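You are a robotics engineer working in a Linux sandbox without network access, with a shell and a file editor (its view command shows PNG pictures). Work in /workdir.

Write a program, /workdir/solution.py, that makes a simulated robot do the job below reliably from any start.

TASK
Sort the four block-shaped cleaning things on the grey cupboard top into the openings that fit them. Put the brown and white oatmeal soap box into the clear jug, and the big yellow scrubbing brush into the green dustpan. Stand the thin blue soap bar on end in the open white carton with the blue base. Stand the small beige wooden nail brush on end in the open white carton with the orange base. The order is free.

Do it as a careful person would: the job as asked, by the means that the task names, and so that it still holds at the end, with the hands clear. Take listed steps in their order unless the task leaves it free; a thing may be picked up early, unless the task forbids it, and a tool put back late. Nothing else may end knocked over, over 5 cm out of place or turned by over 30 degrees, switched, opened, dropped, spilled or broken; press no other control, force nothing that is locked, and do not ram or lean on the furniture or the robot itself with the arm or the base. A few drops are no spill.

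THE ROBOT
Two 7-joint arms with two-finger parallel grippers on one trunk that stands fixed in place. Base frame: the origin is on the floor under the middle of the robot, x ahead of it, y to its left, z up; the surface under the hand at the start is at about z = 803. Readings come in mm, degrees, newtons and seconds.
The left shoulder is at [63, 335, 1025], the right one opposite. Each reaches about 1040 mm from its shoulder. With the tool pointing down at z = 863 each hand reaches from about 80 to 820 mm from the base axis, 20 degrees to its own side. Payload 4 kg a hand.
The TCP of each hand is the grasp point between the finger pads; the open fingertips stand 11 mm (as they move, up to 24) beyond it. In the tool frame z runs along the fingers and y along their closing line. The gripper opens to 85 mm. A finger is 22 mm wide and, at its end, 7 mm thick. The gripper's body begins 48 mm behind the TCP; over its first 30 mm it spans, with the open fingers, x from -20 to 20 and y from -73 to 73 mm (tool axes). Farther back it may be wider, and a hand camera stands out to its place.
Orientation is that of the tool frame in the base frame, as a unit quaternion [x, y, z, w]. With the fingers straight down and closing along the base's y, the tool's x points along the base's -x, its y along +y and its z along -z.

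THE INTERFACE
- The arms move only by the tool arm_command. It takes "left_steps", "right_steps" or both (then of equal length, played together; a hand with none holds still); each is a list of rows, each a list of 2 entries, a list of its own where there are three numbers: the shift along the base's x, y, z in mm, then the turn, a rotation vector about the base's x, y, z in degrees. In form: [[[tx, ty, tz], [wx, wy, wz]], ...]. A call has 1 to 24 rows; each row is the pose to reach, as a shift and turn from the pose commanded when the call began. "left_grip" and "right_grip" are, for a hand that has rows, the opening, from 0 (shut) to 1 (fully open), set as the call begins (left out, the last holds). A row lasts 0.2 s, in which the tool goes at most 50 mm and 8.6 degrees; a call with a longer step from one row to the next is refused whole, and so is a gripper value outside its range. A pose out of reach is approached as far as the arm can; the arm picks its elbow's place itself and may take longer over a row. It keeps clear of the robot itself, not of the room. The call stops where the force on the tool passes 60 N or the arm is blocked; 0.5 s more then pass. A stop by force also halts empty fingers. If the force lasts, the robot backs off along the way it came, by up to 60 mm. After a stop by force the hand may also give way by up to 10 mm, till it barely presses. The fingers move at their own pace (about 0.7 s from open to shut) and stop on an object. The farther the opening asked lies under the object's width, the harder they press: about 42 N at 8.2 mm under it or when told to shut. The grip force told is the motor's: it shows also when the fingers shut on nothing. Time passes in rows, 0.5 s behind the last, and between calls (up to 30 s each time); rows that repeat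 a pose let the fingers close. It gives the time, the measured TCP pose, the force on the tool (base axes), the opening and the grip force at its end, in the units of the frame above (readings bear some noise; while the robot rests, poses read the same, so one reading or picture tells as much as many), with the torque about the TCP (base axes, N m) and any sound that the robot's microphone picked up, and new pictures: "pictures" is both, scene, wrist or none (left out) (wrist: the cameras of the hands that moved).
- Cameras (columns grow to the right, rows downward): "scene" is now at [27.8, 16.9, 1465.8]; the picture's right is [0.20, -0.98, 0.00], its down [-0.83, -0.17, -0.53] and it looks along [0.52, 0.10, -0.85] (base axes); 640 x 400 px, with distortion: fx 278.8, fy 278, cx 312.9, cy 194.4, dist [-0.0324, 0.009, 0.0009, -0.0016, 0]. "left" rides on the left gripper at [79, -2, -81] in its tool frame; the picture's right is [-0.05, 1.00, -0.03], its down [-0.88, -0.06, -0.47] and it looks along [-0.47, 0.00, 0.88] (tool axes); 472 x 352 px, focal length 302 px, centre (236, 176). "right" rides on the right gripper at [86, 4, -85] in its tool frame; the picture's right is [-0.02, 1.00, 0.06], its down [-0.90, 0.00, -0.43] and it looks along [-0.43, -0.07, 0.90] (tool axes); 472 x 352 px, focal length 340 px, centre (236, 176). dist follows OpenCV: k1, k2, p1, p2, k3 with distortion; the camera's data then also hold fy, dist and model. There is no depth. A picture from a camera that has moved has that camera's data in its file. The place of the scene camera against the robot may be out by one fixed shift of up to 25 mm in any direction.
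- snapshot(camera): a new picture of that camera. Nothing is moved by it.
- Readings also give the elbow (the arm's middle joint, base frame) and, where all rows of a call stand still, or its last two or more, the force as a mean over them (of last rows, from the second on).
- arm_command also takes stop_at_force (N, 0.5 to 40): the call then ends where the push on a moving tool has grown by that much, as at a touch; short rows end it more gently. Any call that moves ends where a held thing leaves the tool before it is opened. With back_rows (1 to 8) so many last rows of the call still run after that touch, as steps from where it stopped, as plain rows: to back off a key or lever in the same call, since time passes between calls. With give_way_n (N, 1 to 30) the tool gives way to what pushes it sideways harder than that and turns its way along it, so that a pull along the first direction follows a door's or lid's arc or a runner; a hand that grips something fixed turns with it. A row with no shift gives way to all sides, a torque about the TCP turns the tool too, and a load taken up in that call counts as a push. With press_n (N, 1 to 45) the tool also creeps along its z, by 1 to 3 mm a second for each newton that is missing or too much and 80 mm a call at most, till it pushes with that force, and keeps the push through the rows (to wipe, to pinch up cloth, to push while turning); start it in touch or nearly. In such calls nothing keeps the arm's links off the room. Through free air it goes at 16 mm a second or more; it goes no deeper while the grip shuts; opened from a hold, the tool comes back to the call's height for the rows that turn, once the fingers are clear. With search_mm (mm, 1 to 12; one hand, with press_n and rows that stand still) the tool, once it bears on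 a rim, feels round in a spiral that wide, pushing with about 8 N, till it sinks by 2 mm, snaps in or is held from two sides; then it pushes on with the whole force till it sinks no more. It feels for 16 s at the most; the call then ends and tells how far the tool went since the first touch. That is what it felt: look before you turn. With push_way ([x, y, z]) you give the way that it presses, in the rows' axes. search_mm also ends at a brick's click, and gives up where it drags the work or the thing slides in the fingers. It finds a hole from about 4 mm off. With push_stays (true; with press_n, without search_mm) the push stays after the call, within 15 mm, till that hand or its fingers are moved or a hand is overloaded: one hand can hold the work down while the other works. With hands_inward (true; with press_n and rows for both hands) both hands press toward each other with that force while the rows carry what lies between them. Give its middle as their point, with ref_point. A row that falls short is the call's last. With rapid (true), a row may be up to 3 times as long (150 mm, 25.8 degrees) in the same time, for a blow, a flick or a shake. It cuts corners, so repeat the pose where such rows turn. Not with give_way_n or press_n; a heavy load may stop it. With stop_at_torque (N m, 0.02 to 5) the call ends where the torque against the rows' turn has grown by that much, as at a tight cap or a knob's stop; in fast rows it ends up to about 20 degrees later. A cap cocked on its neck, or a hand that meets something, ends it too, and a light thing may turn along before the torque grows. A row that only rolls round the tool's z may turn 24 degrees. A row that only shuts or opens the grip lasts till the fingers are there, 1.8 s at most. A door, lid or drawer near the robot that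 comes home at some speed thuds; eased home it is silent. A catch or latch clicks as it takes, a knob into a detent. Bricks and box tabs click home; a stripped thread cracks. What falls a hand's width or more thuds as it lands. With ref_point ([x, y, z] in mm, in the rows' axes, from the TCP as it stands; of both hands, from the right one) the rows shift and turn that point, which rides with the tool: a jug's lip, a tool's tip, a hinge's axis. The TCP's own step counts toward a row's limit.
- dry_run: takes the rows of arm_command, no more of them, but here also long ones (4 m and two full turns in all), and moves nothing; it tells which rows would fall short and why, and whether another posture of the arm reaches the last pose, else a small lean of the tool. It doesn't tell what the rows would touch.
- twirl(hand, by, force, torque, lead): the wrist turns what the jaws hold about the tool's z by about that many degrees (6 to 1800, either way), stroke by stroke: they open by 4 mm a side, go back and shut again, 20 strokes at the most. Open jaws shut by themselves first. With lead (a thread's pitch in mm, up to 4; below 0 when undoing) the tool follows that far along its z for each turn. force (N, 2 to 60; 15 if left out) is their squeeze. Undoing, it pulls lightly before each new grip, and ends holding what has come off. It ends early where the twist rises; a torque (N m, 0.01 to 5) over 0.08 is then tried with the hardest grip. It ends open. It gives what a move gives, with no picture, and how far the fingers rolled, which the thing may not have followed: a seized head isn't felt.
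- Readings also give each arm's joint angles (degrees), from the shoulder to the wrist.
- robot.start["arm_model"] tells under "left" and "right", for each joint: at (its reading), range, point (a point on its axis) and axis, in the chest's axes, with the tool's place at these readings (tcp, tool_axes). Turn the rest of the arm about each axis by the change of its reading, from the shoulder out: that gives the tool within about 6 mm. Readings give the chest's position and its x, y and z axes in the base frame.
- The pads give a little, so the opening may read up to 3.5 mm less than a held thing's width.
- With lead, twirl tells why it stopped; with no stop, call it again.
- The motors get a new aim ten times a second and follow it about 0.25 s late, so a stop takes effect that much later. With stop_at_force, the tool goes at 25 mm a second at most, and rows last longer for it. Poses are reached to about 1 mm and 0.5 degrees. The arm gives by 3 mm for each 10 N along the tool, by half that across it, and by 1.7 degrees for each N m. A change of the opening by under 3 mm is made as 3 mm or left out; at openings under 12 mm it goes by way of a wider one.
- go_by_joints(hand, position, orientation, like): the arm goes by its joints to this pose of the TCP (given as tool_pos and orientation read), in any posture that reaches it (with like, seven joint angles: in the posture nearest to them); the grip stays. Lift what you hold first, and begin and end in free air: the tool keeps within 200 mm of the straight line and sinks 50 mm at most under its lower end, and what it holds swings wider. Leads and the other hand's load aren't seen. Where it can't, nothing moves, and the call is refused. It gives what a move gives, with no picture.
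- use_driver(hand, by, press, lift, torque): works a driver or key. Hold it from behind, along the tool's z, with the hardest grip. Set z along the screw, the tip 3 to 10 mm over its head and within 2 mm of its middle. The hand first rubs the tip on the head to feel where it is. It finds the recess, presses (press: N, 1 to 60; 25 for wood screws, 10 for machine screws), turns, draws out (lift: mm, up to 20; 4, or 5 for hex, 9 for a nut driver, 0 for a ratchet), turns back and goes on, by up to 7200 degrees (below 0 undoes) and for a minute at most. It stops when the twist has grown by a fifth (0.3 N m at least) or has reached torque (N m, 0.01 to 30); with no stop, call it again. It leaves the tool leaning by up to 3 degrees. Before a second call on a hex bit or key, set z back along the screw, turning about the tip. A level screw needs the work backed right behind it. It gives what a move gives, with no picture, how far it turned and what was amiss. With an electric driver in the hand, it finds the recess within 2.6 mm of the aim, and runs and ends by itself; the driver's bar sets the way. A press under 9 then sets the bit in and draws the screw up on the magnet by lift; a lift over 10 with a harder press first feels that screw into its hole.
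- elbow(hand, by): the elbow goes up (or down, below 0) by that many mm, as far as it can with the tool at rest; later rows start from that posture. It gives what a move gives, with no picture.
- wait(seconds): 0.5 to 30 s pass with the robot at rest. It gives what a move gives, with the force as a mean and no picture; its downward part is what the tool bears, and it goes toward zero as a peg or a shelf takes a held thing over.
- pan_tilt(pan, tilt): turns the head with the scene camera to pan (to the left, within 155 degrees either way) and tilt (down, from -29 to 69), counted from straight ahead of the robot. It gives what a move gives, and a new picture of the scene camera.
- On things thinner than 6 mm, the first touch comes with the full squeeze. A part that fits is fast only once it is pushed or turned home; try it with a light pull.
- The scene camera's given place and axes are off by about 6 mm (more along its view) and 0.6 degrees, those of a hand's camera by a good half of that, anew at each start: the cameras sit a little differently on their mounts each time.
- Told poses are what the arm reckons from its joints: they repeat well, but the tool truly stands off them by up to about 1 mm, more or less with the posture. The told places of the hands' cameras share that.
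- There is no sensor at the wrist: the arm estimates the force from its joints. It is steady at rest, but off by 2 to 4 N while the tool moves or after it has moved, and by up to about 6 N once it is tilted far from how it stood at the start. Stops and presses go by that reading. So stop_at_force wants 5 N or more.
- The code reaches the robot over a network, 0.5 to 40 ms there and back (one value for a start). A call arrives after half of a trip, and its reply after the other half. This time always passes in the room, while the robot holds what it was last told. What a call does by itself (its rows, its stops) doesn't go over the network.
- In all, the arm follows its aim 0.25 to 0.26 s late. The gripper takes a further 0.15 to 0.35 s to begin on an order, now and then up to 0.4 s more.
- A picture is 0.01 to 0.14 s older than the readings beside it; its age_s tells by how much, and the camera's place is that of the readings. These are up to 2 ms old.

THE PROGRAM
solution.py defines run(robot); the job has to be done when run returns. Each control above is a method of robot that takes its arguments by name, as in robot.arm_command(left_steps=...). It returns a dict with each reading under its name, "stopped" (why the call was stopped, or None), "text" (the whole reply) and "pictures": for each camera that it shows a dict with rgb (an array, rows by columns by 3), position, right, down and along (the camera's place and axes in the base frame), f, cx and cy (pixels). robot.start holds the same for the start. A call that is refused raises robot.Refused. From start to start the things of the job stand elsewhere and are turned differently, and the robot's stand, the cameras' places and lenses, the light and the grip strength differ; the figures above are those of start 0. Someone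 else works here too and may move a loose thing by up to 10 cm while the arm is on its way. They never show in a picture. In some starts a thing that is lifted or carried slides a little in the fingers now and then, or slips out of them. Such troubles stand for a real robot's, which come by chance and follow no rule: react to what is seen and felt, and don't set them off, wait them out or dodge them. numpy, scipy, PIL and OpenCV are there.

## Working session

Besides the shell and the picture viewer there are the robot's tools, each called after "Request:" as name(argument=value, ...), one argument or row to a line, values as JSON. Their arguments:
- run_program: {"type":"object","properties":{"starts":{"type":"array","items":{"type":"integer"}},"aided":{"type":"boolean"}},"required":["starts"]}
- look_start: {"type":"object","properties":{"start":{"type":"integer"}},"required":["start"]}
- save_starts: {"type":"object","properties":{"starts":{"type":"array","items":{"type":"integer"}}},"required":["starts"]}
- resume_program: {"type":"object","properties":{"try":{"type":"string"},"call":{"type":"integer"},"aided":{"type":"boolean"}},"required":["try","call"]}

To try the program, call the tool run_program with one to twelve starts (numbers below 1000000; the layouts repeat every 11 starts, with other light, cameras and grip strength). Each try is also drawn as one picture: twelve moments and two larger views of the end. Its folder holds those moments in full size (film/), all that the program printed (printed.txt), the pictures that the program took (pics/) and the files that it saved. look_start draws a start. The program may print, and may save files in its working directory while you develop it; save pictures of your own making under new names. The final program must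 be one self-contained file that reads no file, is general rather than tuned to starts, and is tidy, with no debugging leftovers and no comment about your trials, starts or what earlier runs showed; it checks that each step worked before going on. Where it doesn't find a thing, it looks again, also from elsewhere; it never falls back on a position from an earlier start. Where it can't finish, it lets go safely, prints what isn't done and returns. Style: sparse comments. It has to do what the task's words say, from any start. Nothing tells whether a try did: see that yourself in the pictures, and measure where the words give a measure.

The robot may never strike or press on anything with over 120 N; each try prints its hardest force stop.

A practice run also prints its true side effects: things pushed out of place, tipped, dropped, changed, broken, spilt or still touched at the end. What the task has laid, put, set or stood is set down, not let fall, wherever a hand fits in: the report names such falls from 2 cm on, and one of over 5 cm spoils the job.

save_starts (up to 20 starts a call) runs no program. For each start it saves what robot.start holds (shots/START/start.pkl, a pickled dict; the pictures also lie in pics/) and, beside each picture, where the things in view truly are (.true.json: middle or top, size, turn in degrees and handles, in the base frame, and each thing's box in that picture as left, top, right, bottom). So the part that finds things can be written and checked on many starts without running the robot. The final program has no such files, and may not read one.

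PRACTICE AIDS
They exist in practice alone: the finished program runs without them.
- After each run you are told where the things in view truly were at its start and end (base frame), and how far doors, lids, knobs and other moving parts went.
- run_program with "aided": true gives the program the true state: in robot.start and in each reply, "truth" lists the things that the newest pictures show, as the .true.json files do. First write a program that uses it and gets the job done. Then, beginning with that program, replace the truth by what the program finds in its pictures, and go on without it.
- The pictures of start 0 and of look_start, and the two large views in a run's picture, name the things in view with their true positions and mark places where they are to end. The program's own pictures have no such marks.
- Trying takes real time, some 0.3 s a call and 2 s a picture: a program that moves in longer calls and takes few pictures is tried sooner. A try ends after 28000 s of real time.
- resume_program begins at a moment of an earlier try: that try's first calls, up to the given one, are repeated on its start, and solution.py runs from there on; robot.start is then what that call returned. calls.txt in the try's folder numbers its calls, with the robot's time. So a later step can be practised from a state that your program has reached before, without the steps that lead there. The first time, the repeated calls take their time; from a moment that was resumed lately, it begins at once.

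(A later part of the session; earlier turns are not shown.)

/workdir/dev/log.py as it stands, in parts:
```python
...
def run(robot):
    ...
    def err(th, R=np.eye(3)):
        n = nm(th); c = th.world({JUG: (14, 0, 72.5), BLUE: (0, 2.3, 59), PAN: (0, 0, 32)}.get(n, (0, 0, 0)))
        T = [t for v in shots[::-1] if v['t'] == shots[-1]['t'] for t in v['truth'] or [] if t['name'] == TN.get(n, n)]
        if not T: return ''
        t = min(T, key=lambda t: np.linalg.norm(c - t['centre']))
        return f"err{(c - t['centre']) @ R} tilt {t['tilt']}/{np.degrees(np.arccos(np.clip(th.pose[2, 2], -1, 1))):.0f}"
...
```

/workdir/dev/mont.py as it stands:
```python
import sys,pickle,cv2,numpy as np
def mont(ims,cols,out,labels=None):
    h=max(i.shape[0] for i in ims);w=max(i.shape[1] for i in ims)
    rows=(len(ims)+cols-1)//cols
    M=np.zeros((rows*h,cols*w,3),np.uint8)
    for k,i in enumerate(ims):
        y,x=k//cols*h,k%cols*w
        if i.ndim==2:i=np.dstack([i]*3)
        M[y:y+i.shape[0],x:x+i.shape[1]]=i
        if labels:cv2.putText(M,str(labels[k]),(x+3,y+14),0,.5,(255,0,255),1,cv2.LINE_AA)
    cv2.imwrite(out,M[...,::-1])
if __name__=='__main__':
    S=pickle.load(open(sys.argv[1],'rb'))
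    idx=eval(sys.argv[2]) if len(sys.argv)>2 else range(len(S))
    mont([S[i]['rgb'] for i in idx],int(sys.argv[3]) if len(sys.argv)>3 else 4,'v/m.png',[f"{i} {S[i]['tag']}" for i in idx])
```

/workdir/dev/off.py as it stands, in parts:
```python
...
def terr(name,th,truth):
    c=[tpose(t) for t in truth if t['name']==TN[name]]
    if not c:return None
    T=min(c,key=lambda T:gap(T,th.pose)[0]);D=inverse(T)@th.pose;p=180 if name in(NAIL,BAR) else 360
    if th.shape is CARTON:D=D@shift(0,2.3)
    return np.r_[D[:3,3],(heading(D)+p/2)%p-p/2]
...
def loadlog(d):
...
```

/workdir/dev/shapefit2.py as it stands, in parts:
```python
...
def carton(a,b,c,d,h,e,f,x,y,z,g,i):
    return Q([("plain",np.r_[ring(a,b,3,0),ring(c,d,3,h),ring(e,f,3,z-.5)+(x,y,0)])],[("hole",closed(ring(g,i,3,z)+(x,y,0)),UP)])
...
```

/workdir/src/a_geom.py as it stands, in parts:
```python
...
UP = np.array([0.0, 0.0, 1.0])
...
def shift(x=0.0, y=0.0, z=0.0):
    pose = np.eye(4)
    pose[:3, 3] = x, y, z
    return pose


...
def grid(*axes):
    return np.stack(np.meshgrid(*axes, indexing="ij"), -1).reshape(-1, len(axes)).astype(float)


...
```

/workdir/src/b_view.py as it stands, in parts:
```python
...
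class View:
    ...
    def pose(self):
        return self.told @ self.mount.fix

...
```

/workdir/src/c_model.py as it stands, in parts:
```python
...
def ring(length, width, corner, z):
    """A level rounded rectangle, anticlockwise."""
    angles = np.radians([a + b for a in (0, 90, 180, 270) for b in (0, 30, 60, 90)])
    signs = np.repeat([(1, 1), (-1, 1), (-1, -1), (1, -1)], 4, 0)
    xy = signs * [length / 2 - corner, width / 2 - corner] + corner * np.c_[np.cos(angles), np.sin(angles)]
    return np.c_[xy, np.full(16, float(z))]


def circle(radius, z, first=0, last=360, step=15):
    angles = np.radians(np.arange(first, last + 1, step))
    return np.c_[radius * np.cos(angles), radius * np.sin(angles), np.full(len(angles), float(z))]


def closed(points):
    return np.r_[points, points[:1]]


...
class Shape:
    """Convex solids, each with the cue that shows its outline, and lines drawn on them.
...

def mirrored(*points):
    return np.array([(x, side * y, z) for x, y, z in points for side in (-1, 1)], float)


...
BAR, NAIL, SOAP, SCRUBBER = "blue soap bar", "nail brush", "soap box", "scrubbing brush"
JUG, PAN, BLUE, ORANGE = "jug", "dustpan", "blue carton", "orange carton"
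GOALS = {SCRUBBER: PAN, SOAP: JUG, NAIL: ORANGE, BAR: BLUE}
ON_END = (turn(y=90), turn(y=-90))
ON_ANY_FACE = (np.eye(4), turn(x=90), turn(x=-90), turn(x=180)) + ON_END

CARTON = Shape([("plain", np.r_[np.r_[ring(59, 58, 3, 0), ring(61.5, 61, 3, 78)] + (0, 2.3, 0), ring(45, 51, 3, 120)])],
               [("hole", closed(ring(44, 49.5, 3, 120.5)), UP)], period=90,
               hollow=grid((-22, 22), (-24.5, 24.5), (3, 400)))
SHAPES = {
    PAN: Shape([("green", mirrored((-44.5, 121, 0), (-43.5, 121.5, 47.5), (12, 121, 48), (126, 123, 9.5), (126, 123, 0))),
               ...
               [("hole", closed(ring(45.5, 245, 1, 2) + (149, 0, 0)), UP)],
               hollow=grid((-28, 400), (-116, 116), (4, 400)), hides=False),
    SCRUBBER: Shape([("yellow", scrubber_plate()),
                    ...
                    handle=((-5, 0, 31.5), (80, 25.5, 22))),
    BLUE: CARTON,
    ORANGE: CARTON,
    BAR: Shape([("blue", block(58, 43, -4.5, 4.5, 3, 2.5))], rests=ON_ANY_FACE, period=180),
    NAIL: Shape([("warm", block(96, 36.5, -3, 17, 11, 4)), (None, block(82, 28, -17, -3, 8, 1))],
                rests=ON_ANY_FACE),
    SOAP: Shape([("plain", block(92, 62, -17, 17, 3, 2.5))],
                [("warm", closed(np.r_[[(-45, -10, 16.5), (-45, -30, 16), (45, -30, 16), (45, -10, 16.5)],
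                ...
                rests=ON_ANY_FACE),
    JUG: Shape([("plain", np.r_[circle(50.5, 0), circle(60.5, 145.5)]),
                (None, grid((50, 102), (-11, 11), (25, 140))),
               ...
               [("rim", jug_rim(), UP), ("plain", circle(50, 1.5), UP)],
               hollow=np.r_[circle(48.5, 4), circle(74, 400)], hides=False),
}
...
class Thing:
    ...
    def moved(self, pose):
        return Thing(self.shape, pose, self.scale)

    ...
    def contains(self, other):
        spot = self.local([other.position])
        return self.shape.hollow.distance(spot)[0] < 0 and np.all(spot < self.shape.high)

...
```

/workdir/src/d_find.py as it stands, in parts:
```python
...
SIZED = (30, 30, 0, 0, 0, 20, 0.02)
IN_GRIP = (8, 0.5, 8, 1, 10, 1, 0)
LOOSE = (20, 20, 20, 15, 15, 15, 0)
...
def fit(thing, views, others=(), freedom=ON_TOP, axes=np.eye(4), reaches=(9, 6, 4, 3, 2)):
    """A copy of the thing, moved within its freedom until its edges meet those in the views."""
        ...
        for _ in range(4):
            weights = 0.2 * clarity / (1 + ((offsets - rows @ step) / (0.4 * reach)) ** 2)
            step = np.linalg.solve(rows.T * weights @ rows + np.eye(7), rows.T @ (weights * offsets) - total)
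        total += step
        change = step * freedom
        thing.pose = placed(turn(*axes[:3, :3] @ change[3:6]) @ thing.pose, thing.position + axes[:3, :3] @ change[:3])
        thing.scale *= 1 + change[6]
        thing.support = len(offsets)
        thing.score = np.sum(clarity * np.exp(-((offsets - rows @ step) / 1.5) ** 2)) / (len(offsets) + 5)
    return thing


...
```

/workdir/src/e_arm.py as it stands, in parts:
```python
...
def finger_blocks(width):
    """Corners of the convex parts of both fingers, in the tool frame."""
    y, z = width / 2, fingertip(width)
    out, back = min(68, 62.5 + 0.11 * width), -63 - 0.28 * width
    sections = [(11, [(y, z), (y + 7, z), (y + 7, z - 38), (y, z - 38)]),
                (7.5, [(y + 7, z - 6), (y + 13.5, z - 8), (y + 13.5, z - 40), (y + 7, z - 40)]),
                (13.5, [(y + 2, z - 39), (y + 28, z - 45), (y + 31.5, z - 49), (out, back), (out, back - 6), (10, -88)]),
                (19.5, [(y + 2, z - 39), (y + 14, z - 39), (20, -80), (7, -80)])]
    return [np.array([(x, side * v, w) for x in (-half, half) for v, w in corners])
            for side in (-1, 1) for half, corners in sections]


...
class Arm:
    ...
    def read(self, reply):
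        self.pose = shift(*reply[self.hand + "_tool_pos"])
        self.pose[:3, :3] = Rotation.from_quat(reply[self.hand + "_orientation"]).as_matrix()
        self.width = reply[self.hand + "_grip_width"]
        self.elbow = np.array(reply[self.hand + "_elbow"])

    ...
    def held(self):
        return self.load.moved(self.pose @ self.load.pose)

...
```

View /workdir/v/m.png

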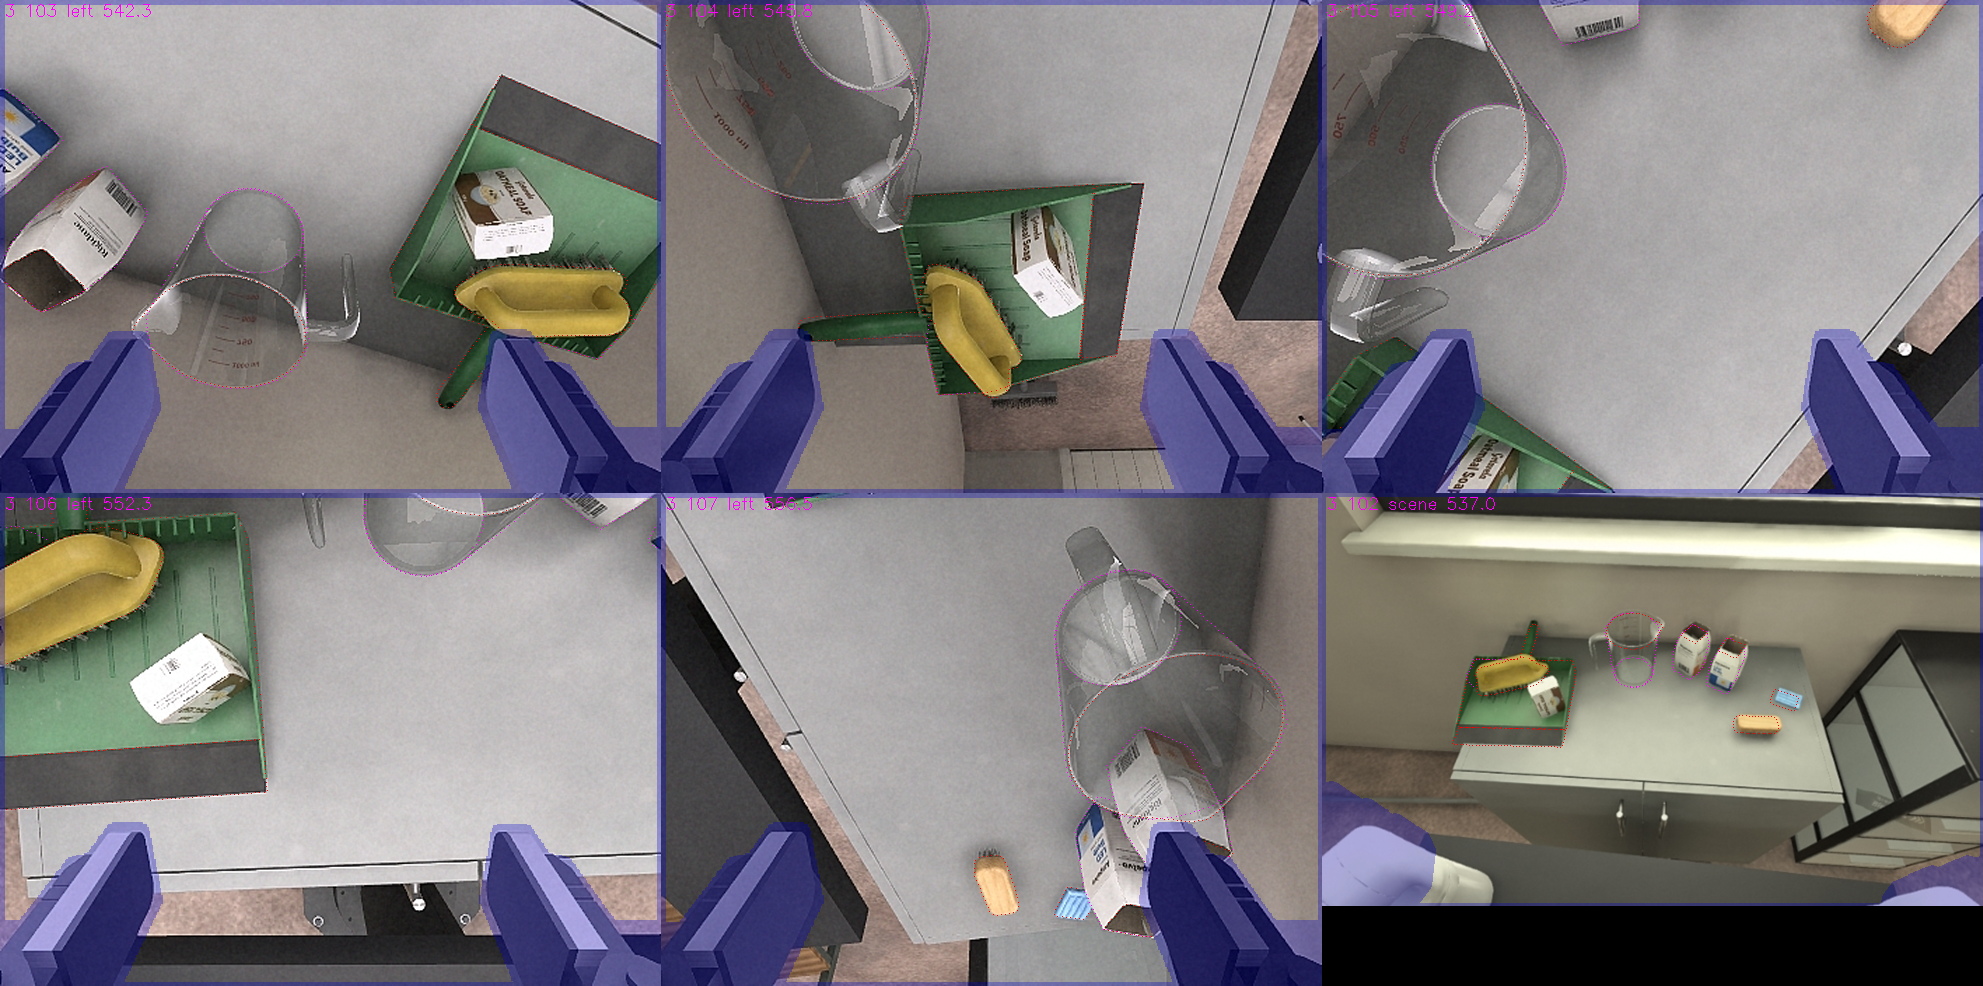

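```bash
cd /workdir && export OMP_NUM_THREADS=1 OPENBLAS_NUM_THREADS=1 && cp -r src /tmp/src_v1 && cat > dev/ed.py <<'E'
def sub(f,a,b):
    f='/workdir/'+f;s=open(f).read();assert s.count(a)==1,(f,a,s.count(a));open(f,'w').write(s.replace(a,b))
def between(f,a,z,b):
    f='/workdir/'+f;s=open(f).read();assert s.count(a)==1,(f,a,s.count(a));i=s.index(a);j=s.index(z,i+1) if z else len(s);open(f,'w').write(s[:i]+b+s[j:])
E
python - <<'E'
exec(open('dev/ed.py').read())
f='src/c_model.py'
between(f,'CARTON = Shape(','SHAPES = {','')
sub(f,'''def mirrored(''','''def carton(length, width):
    """A carton whose neck leaves this much room."""
    mouth = ring(44.5, 49.5, 3, 120.5) - (0, 2.3, 0)
    neck = grid((-length / 2, length / 2), (-width / 2, width / 2), (0, 118))
    return Shape([("plain", np.r_[ring(58, 58, 3, 0), ring(61.5, 60.5, 3, 78), mouth]), (None, neck * (1.15, 1.12, 1))],
                 [("hole", closed(mouth), UP)], period=90, hollow=neck * (1, 1, 4) - 100 * UP)


def mirrored(''')
sub(f,'''    BLUE: CARTON,
    ORANGE: CARTON,
''','''    BLUE: carton(41, 52),
    ORANGE: carton(50, 46),
''')
sub(f,'hollow=grid((-28, 400), (-116, 116), (4, 400))','hollow=grid((-28, 126), (-116, 116), (-100, 400))')
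sub(f,'hollow=np.r_[circle(48.5, 4), circle(74, 400)]','hollow=np.r_[circle(39, -100), circle(73.4, 400)]')
between(f,'    SOAP: Shape(','    JUG: Shape(','''    SOAP: Shape([("plain", np.concatenate([ring(*size, 2, side * z) for side in (-1, 1)
                                           for *size, z in ((90.5, 62, 15.5), (70, 39, 17))]))],
                [("warm", closed(np.r_[[(-45, -10, 16), (-45, -29.5, 15.5), (45, -29.5, 15.5), (45, -10, 16)],
                                       circle(18, 17, 195, 345, 30)[::-1] + (0, -4.5, 0)]), UP)],
                rests=ON_ANY_FACE),
''')
sub(f,'''ON_END = (''','''CARTONS = (BLUE, ORANGE)
FLOOR = 3.5
ON_END = (''')
sub(f,'np.all(spot < self.shape.high)','np.all(spot < np.minimum(self.shape.high, 100))')
f='src/d_find.py'
sub(f,'(len(offsets) + 5)','(len(offsets) + 4 * len(views))')
sub(f,'''IN_GRIP =''','''NUDGED = (1.5, 1.5, 0.5, 0, 0, 1.5, 0)
IN_GRIP =''')
f='src/e_arm.py'
sub(f,'(7.5, [(y + 7, z - 6), (y + 13.5, z - 8), (y + 13.5, z - 40), (y + 7, z - 40)])','(7.5, [(y + 7, z - 5), (y + 11.6, z - 7), (y + 15.7, z - 40), (y + 7, z - 40)])')
E
sed -i 's/    if th.shape is CARTON:D=D@shift(0,2.3)//' dev/off.py
sed -i 's/BLUE: (0, 2.3, 59)/BLUE: (0, 0, 59), ORANGE: (0, 0, 59)/' dev/log.py
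cat > t15.py <<'E'
exec(open('/workdir/dev/off.py').read())
import re
rng=np.random.default_rng(0);A={};B={}
for d in ['008_start%d'%i for i in range(6)]:
    V,top=loadlog('/workdir/runs/'+d);idx=sorted({int(m[1]) for l in open(f'/workdir/runs/{d}/log.txt') if (m:=re.search(r'recheck .* v(\d+)',l))})
    for i in [i for i in idx if i<170]:
        T={n:(t.moved(t.pose@shift(0,2.3)) if n in CARTONS else t) for n,t in V[i].things.items()}
        for n,t in T.items():
            e=terr(n,t,[x for x in V[i].truth+V[i+1].truth if 'yaw' in x])
            if e is None or np.linalg.norm(e[:2])>8:continue
            oth=[x for k,x in T.items() if k!=n]+list(V[i].held.values())
            s=fit(t,V[i:i+2],oth,NUDGED,reaches=(5,3,2))
            if s.support>50:A.setdefault(n,[]).append(s.score)
            a=rng.uniform(0,6.28);r=rng.uniform(25,100)
            s=fit(t.moved(shift(r*np.cos(a),r*np.sin(a))@t.pose),V[i:i+2],oth,NUDGED,reaches=(5,3,2))
            if s.support>50:B.setdefault(n,[]).append(s.score)
for n in A:print(f'{n:16}',len(A[n]),np.round(np.percentile(A[n],[0,2,10,50])*100),np.round(np.percentile(B[n],[50,75,90,100])*100))
E
python t15.py
```

```text
dustpan          98 [41. 45. 56. 73.] [ 2. 13. 23. 50.]
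scrubbing brush  49 [18. 44. 55. 73.] [ 2.  4.  6. 22.]
blue carton      99 [32. 32. 42. 61.] [ 9. 12. 16. 25.]
orange carton    86 [29. 30. 33. 63.] [ 9. 12. 16. 25.]
soap box         57 [40. 42. 45. 55.] [ 9. 14. 18. 47.]
jug              90 [29. 30. 35. 50.] [ 8. 12. 14. 21.]
blue soap bar    30 [61. 62. 62. 76.] [1. 2. 8. 9.]
nail brush       32 [70. 72. 73. 84.] [ 1.  2.  7. 37.]
```

```bash
cd /workdir && wc -l src/*.py && cat src/a_geom.py src/b_view.py src/c_model.py
```

```text
  121 src/a_geom.py
  186 src/b_view.py
  200 src/c_model.py
  217 src/d_find.py
  253 src/e_arm.py
  142 src/f_watch.py
  178 src/g_plan.py
  165 src/h_job.py
 1462 total
"""Sorts four cleaning things into the jug, the dustpan and the two cartons.

Things are found by fitting simple solids to pictures from all three cameras. What has to go
in on end is picked from above, passed to the other hand, measured there and lowered upright.
Lengths are in mm, angles in degrees, poses are 4x4 matrices in the base frame.
"""
import functools
import itertools

import cv2
import numpy as np
from scipy import ndimage
from scipy.optimize import least_squares
from scipy.spatial import ConvexHull
from scipy.spatial.transform import Rotation

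SIDE = {"left": 1, "right": -1}
OPEN = 85.0
UP = np.array([0.0, 0.0, 1.0])


class Trouble(Exception):
    """A step did not work out."""


# ---------------------------------------------------------------- geometry

def unit(v):
    v = np.asarray(v, float)
    return v / np.maximum(np.linalg.norm(v, axis=-1, keepdims=True), 1e-9)


def shift(x=0.0, y=0.0, z=0.0):
    pose = np.eye(4)
    pose[:3, 3] = x, y, z
    return pose


def turn(x=0.0, y=0.0, z=0.0):
    pose = np.eye(4)
    pose[:3, :3] = cv2.Rodrigues(np.radians([x, y, z]))[0]
    return pose


def rotvec(pose):
    return Rotation.from_matrix(pose[:3, :3]).as_rotvec(degrees=True)


def inverse(pose):
    back = np.eye(4)
    back[:3, :3] = pose[:3, :3].T
    back[:3, 3] = -pose[:3, 3] @ pose[:3, :3]
    return back


def apply(pose, points):
    return np.asarray(points, float) @ pose[:3, :3].T + pose[:3, 3]


def placed(pose, position):
    pose = pose.copy()
    pose[:3, 3] = position
    return pose


def gap(a, b):
    """Distance and angle between two poses."""
    cosine = (np.sum(a[:3, :3] * b[:3, :3]) - 1) / 2
    return np.linalg.norm(a[:3, 3] - b[:3, 3]), np.degrees(np.arccos(np.clip(cosine, -1, 1)))


def swing(a, b):
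    """Rotation vector of the shortest turn from direction a to direction b."""
    axis = np.cross(a, b)
    return unit(axis) * np.degrees(np.arctan2(np.linalg.norm(axis), np.dot(a, b)))


def angle_about(axis, a, b):
    return np.degrees(np.arctan2(np.cross(a, b) @ axis, np.dot(a, b)))


def heading(pose):
    return np.degrees(np.arctan2(pose[1, 0], pose[0, 0]))


def downward(yaw=0.0, tilt=0.0):
    """Tool pointing down; at yaw 0 its camera is on the robot's side."""
    return turn(z=yaw) @ turn(y=180 + tilt)


def grid(*axes):
    return np.stack(np.meshgrid(*axes, indexing="ij"), -1).reshape(-1, len(axes)).astype(float)


def line(start, goal, step=30.0, long_way=False):
    """Poses from start to goal: the tool's axis swings the shortest way, and the tool rolls about it."""
    tip = swing(start[:3, 2], goal[:3, 2])
    roll = heading(inverse(turn(*tip) @ start) @ goal)
    roll -= np.copysign(360, roll) * long_way
    way = goal[:3, 3] - start[:3, 3]
    count = int(max(np.linalg.norm(way) / step, np.hypot(1.4 * np.linalg.norm(tip), roll) / 7.8)) + 1
    return [placed(turn(*tip * share) @ start @ turn(z=roll * share), start[:3, 3] + way * share)
            for share in np.arange(1, count + 1) / count]


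def swept(points, way, step=15):
    """Copies of the points all along a straight way."""
    shares = np.linspace(0, 1, int(np.linalg.norm(way) / step) + 2)
    return (points + shares[:, None, None] * way).reshape(-1, 3)


def cheapest(options, extra):
    """Of the options (cost, *choice), the one that costs least with extra(*choice) added."""
    best = np.inf, None
    for cost, *choice in sorted(options, key=lambda option: option[0]):
        if cost >= best[0]:
            break
        cost += extra(*choice)
        if cost < best[0]:
            best = cost, choice
    return best
# ---------------------------------------------------------------- pictures

HUES = {"blue": (205, 45), "warm": (24, 24), "yellow": (52, 19), "green": (120, 50)}


class Mount:
    """What is learnt about one camera: how it truly sits, and its colour cast."""

    def __init__(self):
        self.fix = np.eye(4)
        self.white = np.ones(3, np.float32)
        self.slack = 14


class View:
    """One picture, its camera, and the robot's parts that may hide things in it."""

    def __init__(self, camera, picture, mount, robot_parts):
        self.camera, self.mount, self.robot_parts = camera, mount, robot_parts
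        self.rgb = np.ascontiguousarray(picture["rgb"], np.uint8)
        self.told = shift(*picture["position"])
        axes = np.array([picture["right"], picture["down"], picture["along"]]).T
        self.told[:3, :3] = Rotation.from_matrix(axes).as_matrix()
        self.focal = np.array([picture["f"], picture.get("fy", picture["f"])], float)
        self.centre = np.array([picture["cx"], picture["cy"]], float) - 0.5
        self.dist = np.array(picture.get("dist", np.zeros(5)), float)
        self.maps = {}

    @property
    def pose(self):
        return self.told @ self.mount.fix

    @property
    def eye(self):
        return self.pose[:3, 3]

    def project(self, points):
        local = apply(inverse(self.pose), points)
        xy = np.clip(local[..., :2] / np.maximum(local[..., 2:], 1.0), -8, 8)
        if self.dist.any():
            k1, k2, p1, p2, k3 = self.dist
            x, y = xy[..., 0], xy[..., 1]
            r = x * x + y * y
            gain = 1 + np.minimum(r, 2.5) * (k1 + np.minimum(r, 2.5) * (k2 + r * k3))
            xy = np.stack([x * gain + 2 * p1 * x * y + p2 * (r + 2 * x * x),
                           y * gain + p1 * (r + 2 * y * y) + 2 * p2 * x * y], -1)
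        return xy * self.focal + self.centre

    def local_rays(self, pixels):
        xy = (np.asarray(pixels, float).reshape(-1, 2) - self.centre) / self.focal
        if self.dist.any():
            xy = cv2.undistortPoints(xy[:, None], np.eye(3), self.dist)[:, 0]
        return unit(np.c_[xy, np.ones(len(xy))])

    def on_level(self, pixels, z):
        rays = self.local_rays(pixels) @ self.pose[:3, :3].T
        return self.eye + rays * (z - self.eye[2]) / np.minimum(rays[:, 2:], -1e-3)

    def cover(self, solids, grow=0):
        """Mask of the pixels that these convex point sets cover."""
        mask = np.zeros(self.rgb.shape[:2], np.uint8)
        pose = self.pose
        for points in solids:
            if np.all((points - pose[:3, 3]) @ pose[:3, 2] < 20):
                continue
            hull = cv2.convexHull(np.round(self.project(points)).astype(np.int32))
            cv2.fillConvexPoly(mask, hull, 1)
        if grow:
            disc = cv2.getStructuringElement(cv2.MORPH_ELLIPSE, (2 * abs(grow) + 1,) * 2)
            mask = (cv2.dilate if grow > 0 else cv2.erode)(mask, disc)
        return mask

    def map(self, name):
        """An image derived from the picture: free of the robot, colour, grey, or one of HUES."""
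        if name not in self.maps:
            if name == "free":
                image = 1 - self.cover(self.robot_parts, self.mount.slack)
                image[:3] = image[-3:] = image[:, :3] = image[:, -3:] = 0
            elif name == "colour":
                image = cv2.GaussianBlur(self.rgb.astype(np.float32) / 255, (0, 0), 0.7)
                burnt = np.clip((image.min(2, keepdims=True) - 0.88) / 0.1, 0, 1)
                image /= self.mount.white * (1 - burnt) + burnt
            elif name == "grey":
                image = self.map("colour").mean(2)
            else:
                hue, saturation, value = cv2.split(cv2.cvtColor(self.map("colour"), cv2.COLOR_RGB2HSV))
                middle, reach = HUES[name]
                fit = np.clip(2.5 * (1 - np.abs((hue - middle + 180) % 360 - 180) / reach), 0, 1)
                image = fit * saturation * value / (value + 0.08)
            self.maps[name] = image
        return self.maps[name]


def sample(image, pixels):
    """Bilinear lookup at pixels of any shape; zero outside the picture."""
    flat = np.asarray(pixels, np.float32).reshape(-1, 2)
    rows = len(flat) // 256 + 1
    padded = np.zeros((rows * 256, 2), np.float32)
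    padded[:len(flat)] = flat
    values = cv2.remap(image, padded.reshape(rows, 256, 2), None, cv2.INTER_LINEAR)
    return values.reshape(rows * 256, -1)[:len(flat)].reshape(np.shape(pixels)[:-1] + image.shape[2:])


def landmarks(view, table):
    """SIFT features of the picture as seen from straight above the cupboard."""
    xs, ys = np.arange(-330, 300, 0.9), np.arange(-480, 480, 0.9)
    pixels = view.project(apply(table, grid(xs, ys, [20]))).reshape(len(xs), len(ys), 2)
    grey = cv2.GaussianBlur(cv2.cvtColor(view.rgb, cv2.COLOR_RGB2GRAY), (0, 0), 0.6)
    mask = cv2.erode(sample(view.map("free"), pixels), np.ones((13, 13), np.uint8))
    keys, codes = cv2.SIFT_create(700, contrastThreshold=0.015).detectAndCompute(sample(grey, pixels), mask)
    if len(keys) < 2:
        return None
    spots = sample(pixels.astype(np.float32), np.array([key.pt for key in keys]) - 0.25)
    return view.local_rays(spots), unit(np.sqrt(codes)), np.array([key.angle for key in keys])


def crossing(eye_a, rays_a, eye_b, rays_b):
    """Signed miss of two bundles of rays, and the points where they pass each other."""
    normal = np.cross(rays_a, rays_b)
    size = np.maximum(np.linalg.norm(normal, axis=-1), 1e-6)
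    reach = np.sum(np.cross(eye_b - eye_a, rays_b) * normal, -1) / size ** 2
    return normal @ (eye_b - eye_a) / size, eye_a + rays_a * reach[..., None]


def track_landmarks(views, table):
    """Sightings of common points: which point, in which view, along which ray."""
    marks = {i: mark for i, view in enumerate(views) if (mark := landmarks(view, table))}
    links = []
    for i, j in itertools.combinations(marks, 2):
        (rays_a, codes_a, angles_a), (rays_b, codes_b, angles_b) = marks[i], marks[j]
        likeness = codes_a @ codes_b.T
        likeness[np.abs((angles_a[:, None] - angles_b + 180) % 360 - 180) > 20] = 0
        a, b = np.nonzero(likeness > 0.88)
        miss, points = crossing(views[i].eye, rays_a[a] @ views[i].pose[:3, :3].T,
                                views[j].eye, rays_b[b] @ views[j].pose[:3, :3].T)
        slack = 40 if "scene" in (views[i].camera, views[j].camera) else 18
        good = (np.abs(miss) < slack) & (np.abs(points[:, 2] - table[2, 3] - 50) < 80 + slack)
        links += [(likeness[m, n], (i, m), (j, n)) for m, n in zip(a[good], b[good])]
    tracks = {}
    for _, first, second in sorted(links, reverse=True):
        one, two = (tracks.setdefault(key, {key[0]: key[1]}) for key in (first, second))
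        if not one.keys() & two.keys():
            one.update(two)
            tracks.update({key: one for key in two.items()})
    tracks = [track for track in {id(track): track for track in tracks.values()}.values() if len(track) > 2]
    return [(k, i, marks[i][0][m]) for k, track in enumerate(tracks) for i, m in track.items()]


def calibrate(views, table, mounts):
    """Corrects the camera mounts so that rays to common points meet; tells whether there were enough."""
    sightings = track_landmarks(views, table)
    if len(sightings) < 60:
        return False
    point, seen, local = map(np.array, zip(*sightings))
    spread = np.concatenate([[14] * 3 + [0.6] * 3 if name == "scene" else [3] * 3 + [0.35] * 3 for name in mounts])
    weight = np.ones(len(point))

    def misses(x):
        for mount, six in zip(mounts.values(), (x * spread).reshape(-1, 6)):
            mount.fix = shift(*six[:3]) @ turn(*six[3:])
        poses = np.array([view.pose for view in views])[seen]
        rays = np.einsum("nij,nj->ni", poses[:, :3, :3], local)
        across = np.eye(3) - rays[:, :, None] * rays[:, None]
        lhs = np.tile(np.eye(3) * 1e-9, (point.max() + 1, 1, 1))
        rhs = np.zeros((point.max() + 1, 3, 1))
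        np.add.at(lhs, point, across * weight[:, None, None])
        np.add.at(rhs, point, across @ poses[:, :3, 3:] * weight[:, None, None])
        sight = np.linalg.solve(lhs, rhs)[point] - poses[:, :3, 3:]
        return (across @ sight)[..., 0] * 320 / np.linalg.norm(sight, axis=1)

    x = np.zeros(len(spread))
    for limit in (8, 5, 3, 2, 1.5, 1, 1, 1):
        for _ in range(3):
            weight = 1 / (1 + np.sum(misses(x) ** 2, 1) / limit ** 2) ** 2 + 1e-7
        x = least_squares(lambda v: np.r_[(misses(v) * np.sqrt(weight)[:, None]).ravel(), v], x, max_nfev=4).x
    misses(x)
    top = apply(table, grid(np.arange(-150, 150, 10), np.arange(-330, 150, 10), [0]))
    for mount in mounts.values():
        colours = np.concatenate([sample(view.rgb, view.project(top))[sample(view.map("free"), view.project(top)) > 0]
                                  for view in views if view.mount is mount]) + 1.0
        colours = colours[colours.max(1) <= max(245, np.percentile(colours.max(1), 50))]
        mount.white = np.median(colours / colours.mean(1, keepdims=True), 0).astype(np.float32)
        mount.slack = 4
    for view in views:
        view.maps.clear()
    return True
# ---------------------------------------------------------------- shapes

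def ring(length, width, corner, z):
    """A level rounded rectangle, anticlockwise."""
    angles = np.radians([a + b for a in (0, 90, 180, 270) for b in (0, 30, 60, 90)])
    signs = np.repeat([(1, 1), (-1, 1), (-1, -1), (1, -1)], 4, 0)
    xy = signs * [length / 2 - corner, width / 2 - corner] + corner * np.c_[np.cos(angles), np.sin(angles)]
    return np.c_[xy, np.full(16, float(z))]


def circle(radius, z, first=0, last=360, step=15):
    angles = np.radians(np.arange(first, last + 1, step))
    return np.c_[radius * np.cos(angles), radius * np.sin(angles), np.full(len(angles), float(z))]


def closed(points):
    return np.r_[points, points[:1]]


def block(length, width, low, high, corner, edge):
    return np.concatenate([ring(length - 2 * inset, width - 2 * inset, max(corner - inset, 0.5), z)
                           for inset, rise in ((edge, 0), (0.3 * edge, 0.3 * edge), (0, edge))
                           for z in (low + rise, high - rise)])


BALL = unit(np.delete(grid(*[(-1, 0, 1)] * 3), 13, 0))


def tube(a, b, radius):
    return np.r_[BALL * radius + a, BALL * radius + b]


class Shape:
    """Convex solids, each with the cue that shows its outline, and lines drawn on them.

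    A line is (cue, points, the side it is seen from). `rests` are the ways the shape can lie,
    `handle` is the box (middle, size) that the fingers take, `hollow` the room in a container.
    """

    def __init__(self, solids, lines=(), rests=(np.eye(4),), period=360, handle=None, hollow=None, hides=True):
        self.solids, self.lines, self.rests, self.period, self.hides = solids, lines, rests, period, hides
        self.corners = np.concatenate([points for _, points in solids])
        self.low, self.high = self.corners.min(0), self.corners.max(0)
        self.handle = np.array(handle or ((0, 0, 0), self.high - self.low), float)
        self.planes = [bounding_planes(points) for _, points in solids]
        self.hollow = None if hollow is None else Shape([(None, hollow)])

    def skin(self):
        return np.concatenate([surface_points(points) for _, points in self.solids])

    def distance(self, points):
        """A lower bound of each point's distance from the shape, negative inside it."""
        columns = np.ascontiguousarray(points.T, np.float32)
        outside = np.min([(normals @ columns - offsets[:, None]).max(0) for normals, offsets in self.planes], 0)
        return np.maximum(outside, -self.hollow.distance(points)) if self.hollow else outside


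def surface_points(points):
    spacing = np.clip(np.ptp(points, axis=0).max() / 6, 6, 20)
    spots = []
    for a, b, c in points[ConvexHull(points).simplices]:
        steps = np.linspace(0, 1, int(1.5 * np.linalg.norm([b - a, c - a, c - b], axis=1).max() / spacing) + 2)
        shares = grid(steps, steps)
        spots.append(a + shares[shares.sum(1) < 1.001] @ [b - a, c - a])
    spots = np.concatenate(spots)
    return np.r_[points, spots[np.unique(np.round(spots / spacing), axis=0, return_index=True)[1]]]


def bounding_planes(points):
    """Planes (normals, offsets) that enclose the points: their larger faces and a few diagonals."""
    hull = ConvexHull(points)
    a, b, c = points[hull.simplices].transpose(1, 0, 2)
    areas = np.linalg.norm(np.cross(b - a, c - a), axis=1)
    normals = list(BALL[np.count_nonzero(BALL, axis=1) < 3])
    for normal in hull.equations[areas > 0.08 * areas.max(), :3]:
        if np.max(np.array(normals) @ normal) < 0.995:
            normals.append(normal)
    normals = np.array(normals, np.float32)
    return normals, (points @ normals.T).max(0).astype(np.float32)


def scrubber_plate():
    half = [(81, 3), (74, 11), (55, 27), (40, 31.5), (0, 29), (-74, 23), (-81, 17)]
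    return mirrored(*[(x, y, z) for x, y in half for z in (-18, -6)])


def jug_rim():
    return closed(np.r_[circle(58.5, 145.5, -140, 140, 10), [(-69, 7, 145.5), (-71, 0, 145.5), (-69, -7, 145.5)]])


def carton(length, width):
    """A carton whose neck leaves this much room."""
    mouth = ring(44.5, 49.5, 3, 120.5) - (0, 2.3, 0)
    neck = grid((-length / 2, length / 2), (-width / 2, width / 2), (0, 118))
    return Shape([("plain", np.r_[ring(58, 58, 3, 0), ring(61.5, 60.5, 3, 78), mouth]), (None, neck * (1.15, 1.12, 1))],
                 [("hole", closed(mouth), UP)], period=90, hollow=neck * (1, 1, 4) - 100 * UP)


def mirrored(*points):
    return np.array([(x, side * y, z) for x, y, z in points for side in (-1, 1)], float)


def boxes(*spans):
    return Shape([(None, grid(*span)) for span in spans])


BAR, NAIL, SOAP, SCRUBBER = "blue soap bar", "nail brush", "soap box", "scrubbing brush"
JUG, PAN, BLUE, ORANGE = "jug", "dustpan", "blue carton", "orange carton"
GOALS = {SCRUBBER: PAN, SOAP: JUG, NAIL: ORANGE, BAR: BLUE}
CARTONS = (BLUE, ORANGE)
FLOOR = 3.5
ON_END = (turn(y=90), turn(y=-90))
ON_ANY_FACE = (np.eye(4), turn(x=90), turn(x=-90), turn(x=180)) + ON_END

SHAPES = {
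    PAN: Shape([("green", mirrored((-44.5, 121, 0), (-43.5, 121.5, 47.5), (12, 121, 48), (126, 123, 9.5), (126, 123, 0))),
                ("green", tube((-40, 0, 47), (-159, 0, 47), 12)),
                (None, grid((-50, -28), (-12, 12), (40, 64))),
                (None, mirrored((126, 123, 0), (126, 123, 12), (171.5, 123, 3), (171.5, 123, 0)))],
               [("hole", closed(ring(45.5, 245, 1, 2) + (149, 0, 0)), UP)],
               hollow=grid((-28, 126), (-116, 116), (-100, 400)), hides=False),
    SCRUBBER: Shape([("yellow", scrubber_plate()),
                     ("yellow", tube((-53, 0, 31.5), (38, 0, 31.5), (12, 12.7, 11))),
                     ("yellow", tube((42, 0, 29), (55, 0, -6), (10, 12, 10))),
                     ("yellow", tube((-63, 0, 24), (-65, 0, -6), (10, 12, 10))),
                     (None, block(150, 50, -42, -18, 15, 1))],
                    rests=(np.eye(4), turn(x=115), turn(x=-115), turn(x=78), turn(x=-78)),
                    handle=((-5, 0, 31.5), (80, 25.5, 22))),
    BLUE: carton(41, 52),
    ORANGE: carton(50, 46),
    BAR: Shape([("blue", block(58, 43, -4.5, 4.5, 3, 2.5))], rests=ON_ANY_FACE, period=180),
    NAIL: Shape([("warm", block(96, 36.5, -3, 17, 11, 4)), (None, block(82, 28, -17, -3, 8, 1))],
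                rests=ON_ANY_FACE),
    SOAP: Shape([("plain", np.concatenate([ring(*size, 2, side * z) for side in (-1, 1)
                                           for *size, z in ((90.5, 62, 15.5), (70, 39, 17))]))],
                [("warm", closed(np.r_[[(-45, -10, 16), (-45, -29.5, 15.5), (45, -29.5, 15.5), (45, -10, 16)],
                                       circle(18, 17, 195, 345, 30)[::-1] + (0, -4.5, 0)]), UP)],
                rests=ON_ANY_FACE),
    JUG: Shape([("plain", np.r_[circle(50.5, 0), circle(60.5, 145.5)]),
                (None, grid((50, 102), (-11, 11), (25, 140))),
                (None, np.r_[jug_rim()[-6:], [(-55, 0, 105)]])],
               [("rim", jug_rim(), UP), ("plain", circle(50, 1.5), UP)],
               hollow=np.r_[circle(39, -100), circle(73.4, 400)], hides=False),
}

CUPBOARD = Shape([(None, grid((-220, 200), (-400, 400), (-800, 0)))],
                 [("crack", np.array([(-202, 400, -2), (-202, -400, -2.0)]), UP),
                  ("plain", np.array([(-220.5, 400, -2.5), (-220.5, -400, -2.5)]), UP),
                  ("plain", np.array([(-200, -400, 0), (199, -400, 0), (199, 400, 0), (-200, 400, 0.0)]), UP)])
# Around the cupboard, in its frame: wall, window sill, window, and the cabinet to its right.
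ROOM = boxes(((203, 400), (-1500, 1500), (-800, 270)), ((161, 400), (-1500, 1500), (247, 283)),
             ((270, 400), (-1500, 1500), (270, 1500)), ((-300, 203), (-1400, -570), (-800, 100)))
UNSEEN = boxes(((-220, 200), (-440, 440), (0, 150)))
TRUNK = boxes(((-200, 110), (-110, 110), (700, 1600)), ((-20, 140), (250, 410), (700, 1100)),
              ((-20, 140), (-410, -250), (700, 1100)))


class Thing:
    def __init__(self, shape, pose, scale=1.0):
        self.shape, self.pose, self.scale = shape, pose, scale
        self.score = self.support = 0.0

    def moved(self, pose):
        return Thing(self.shape, pose, self.scale)

    @property
    def position(self):
        return self.pose[:3, 3]

    @property
    def corners(self):
        return self.world(self.shape.corners)

    @property
    def skin(self):
        return self.world(self.shape.skin)

    def world(self, points):
        return apply(self.pose, np.asarray(points, float) * self.scale)

    def local(self, points):
        return apply(inverse(self.pose), points) / self.scale

    def solids(self):
        return [self.world(points) for _, points in self.shape.solids]

    def clearance(self, points, most=40.0):
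        """How near the points come to the thing, counted up to `most`."""
        local = self.local(points)
        local = local[np.all((local > self.shape.low - most) & (local < self.shape.high + most), axis=1)]
        return min(most, self.shape.distance(local).min() * self.scale) if len(local) else most

    def contains(self, other):
        spot = self.local([other.position])
        return self.shape.hollow.distance(spot)[0] < 0 and np.all(spot < np.minimum(self.shape.high, 100))

    def strays(self, other):
        """The farthest that any corner lies from its place in another pose of the same thing."""
        return np.linalg.norm(self.corners - other.corners, axis=1).max()
```

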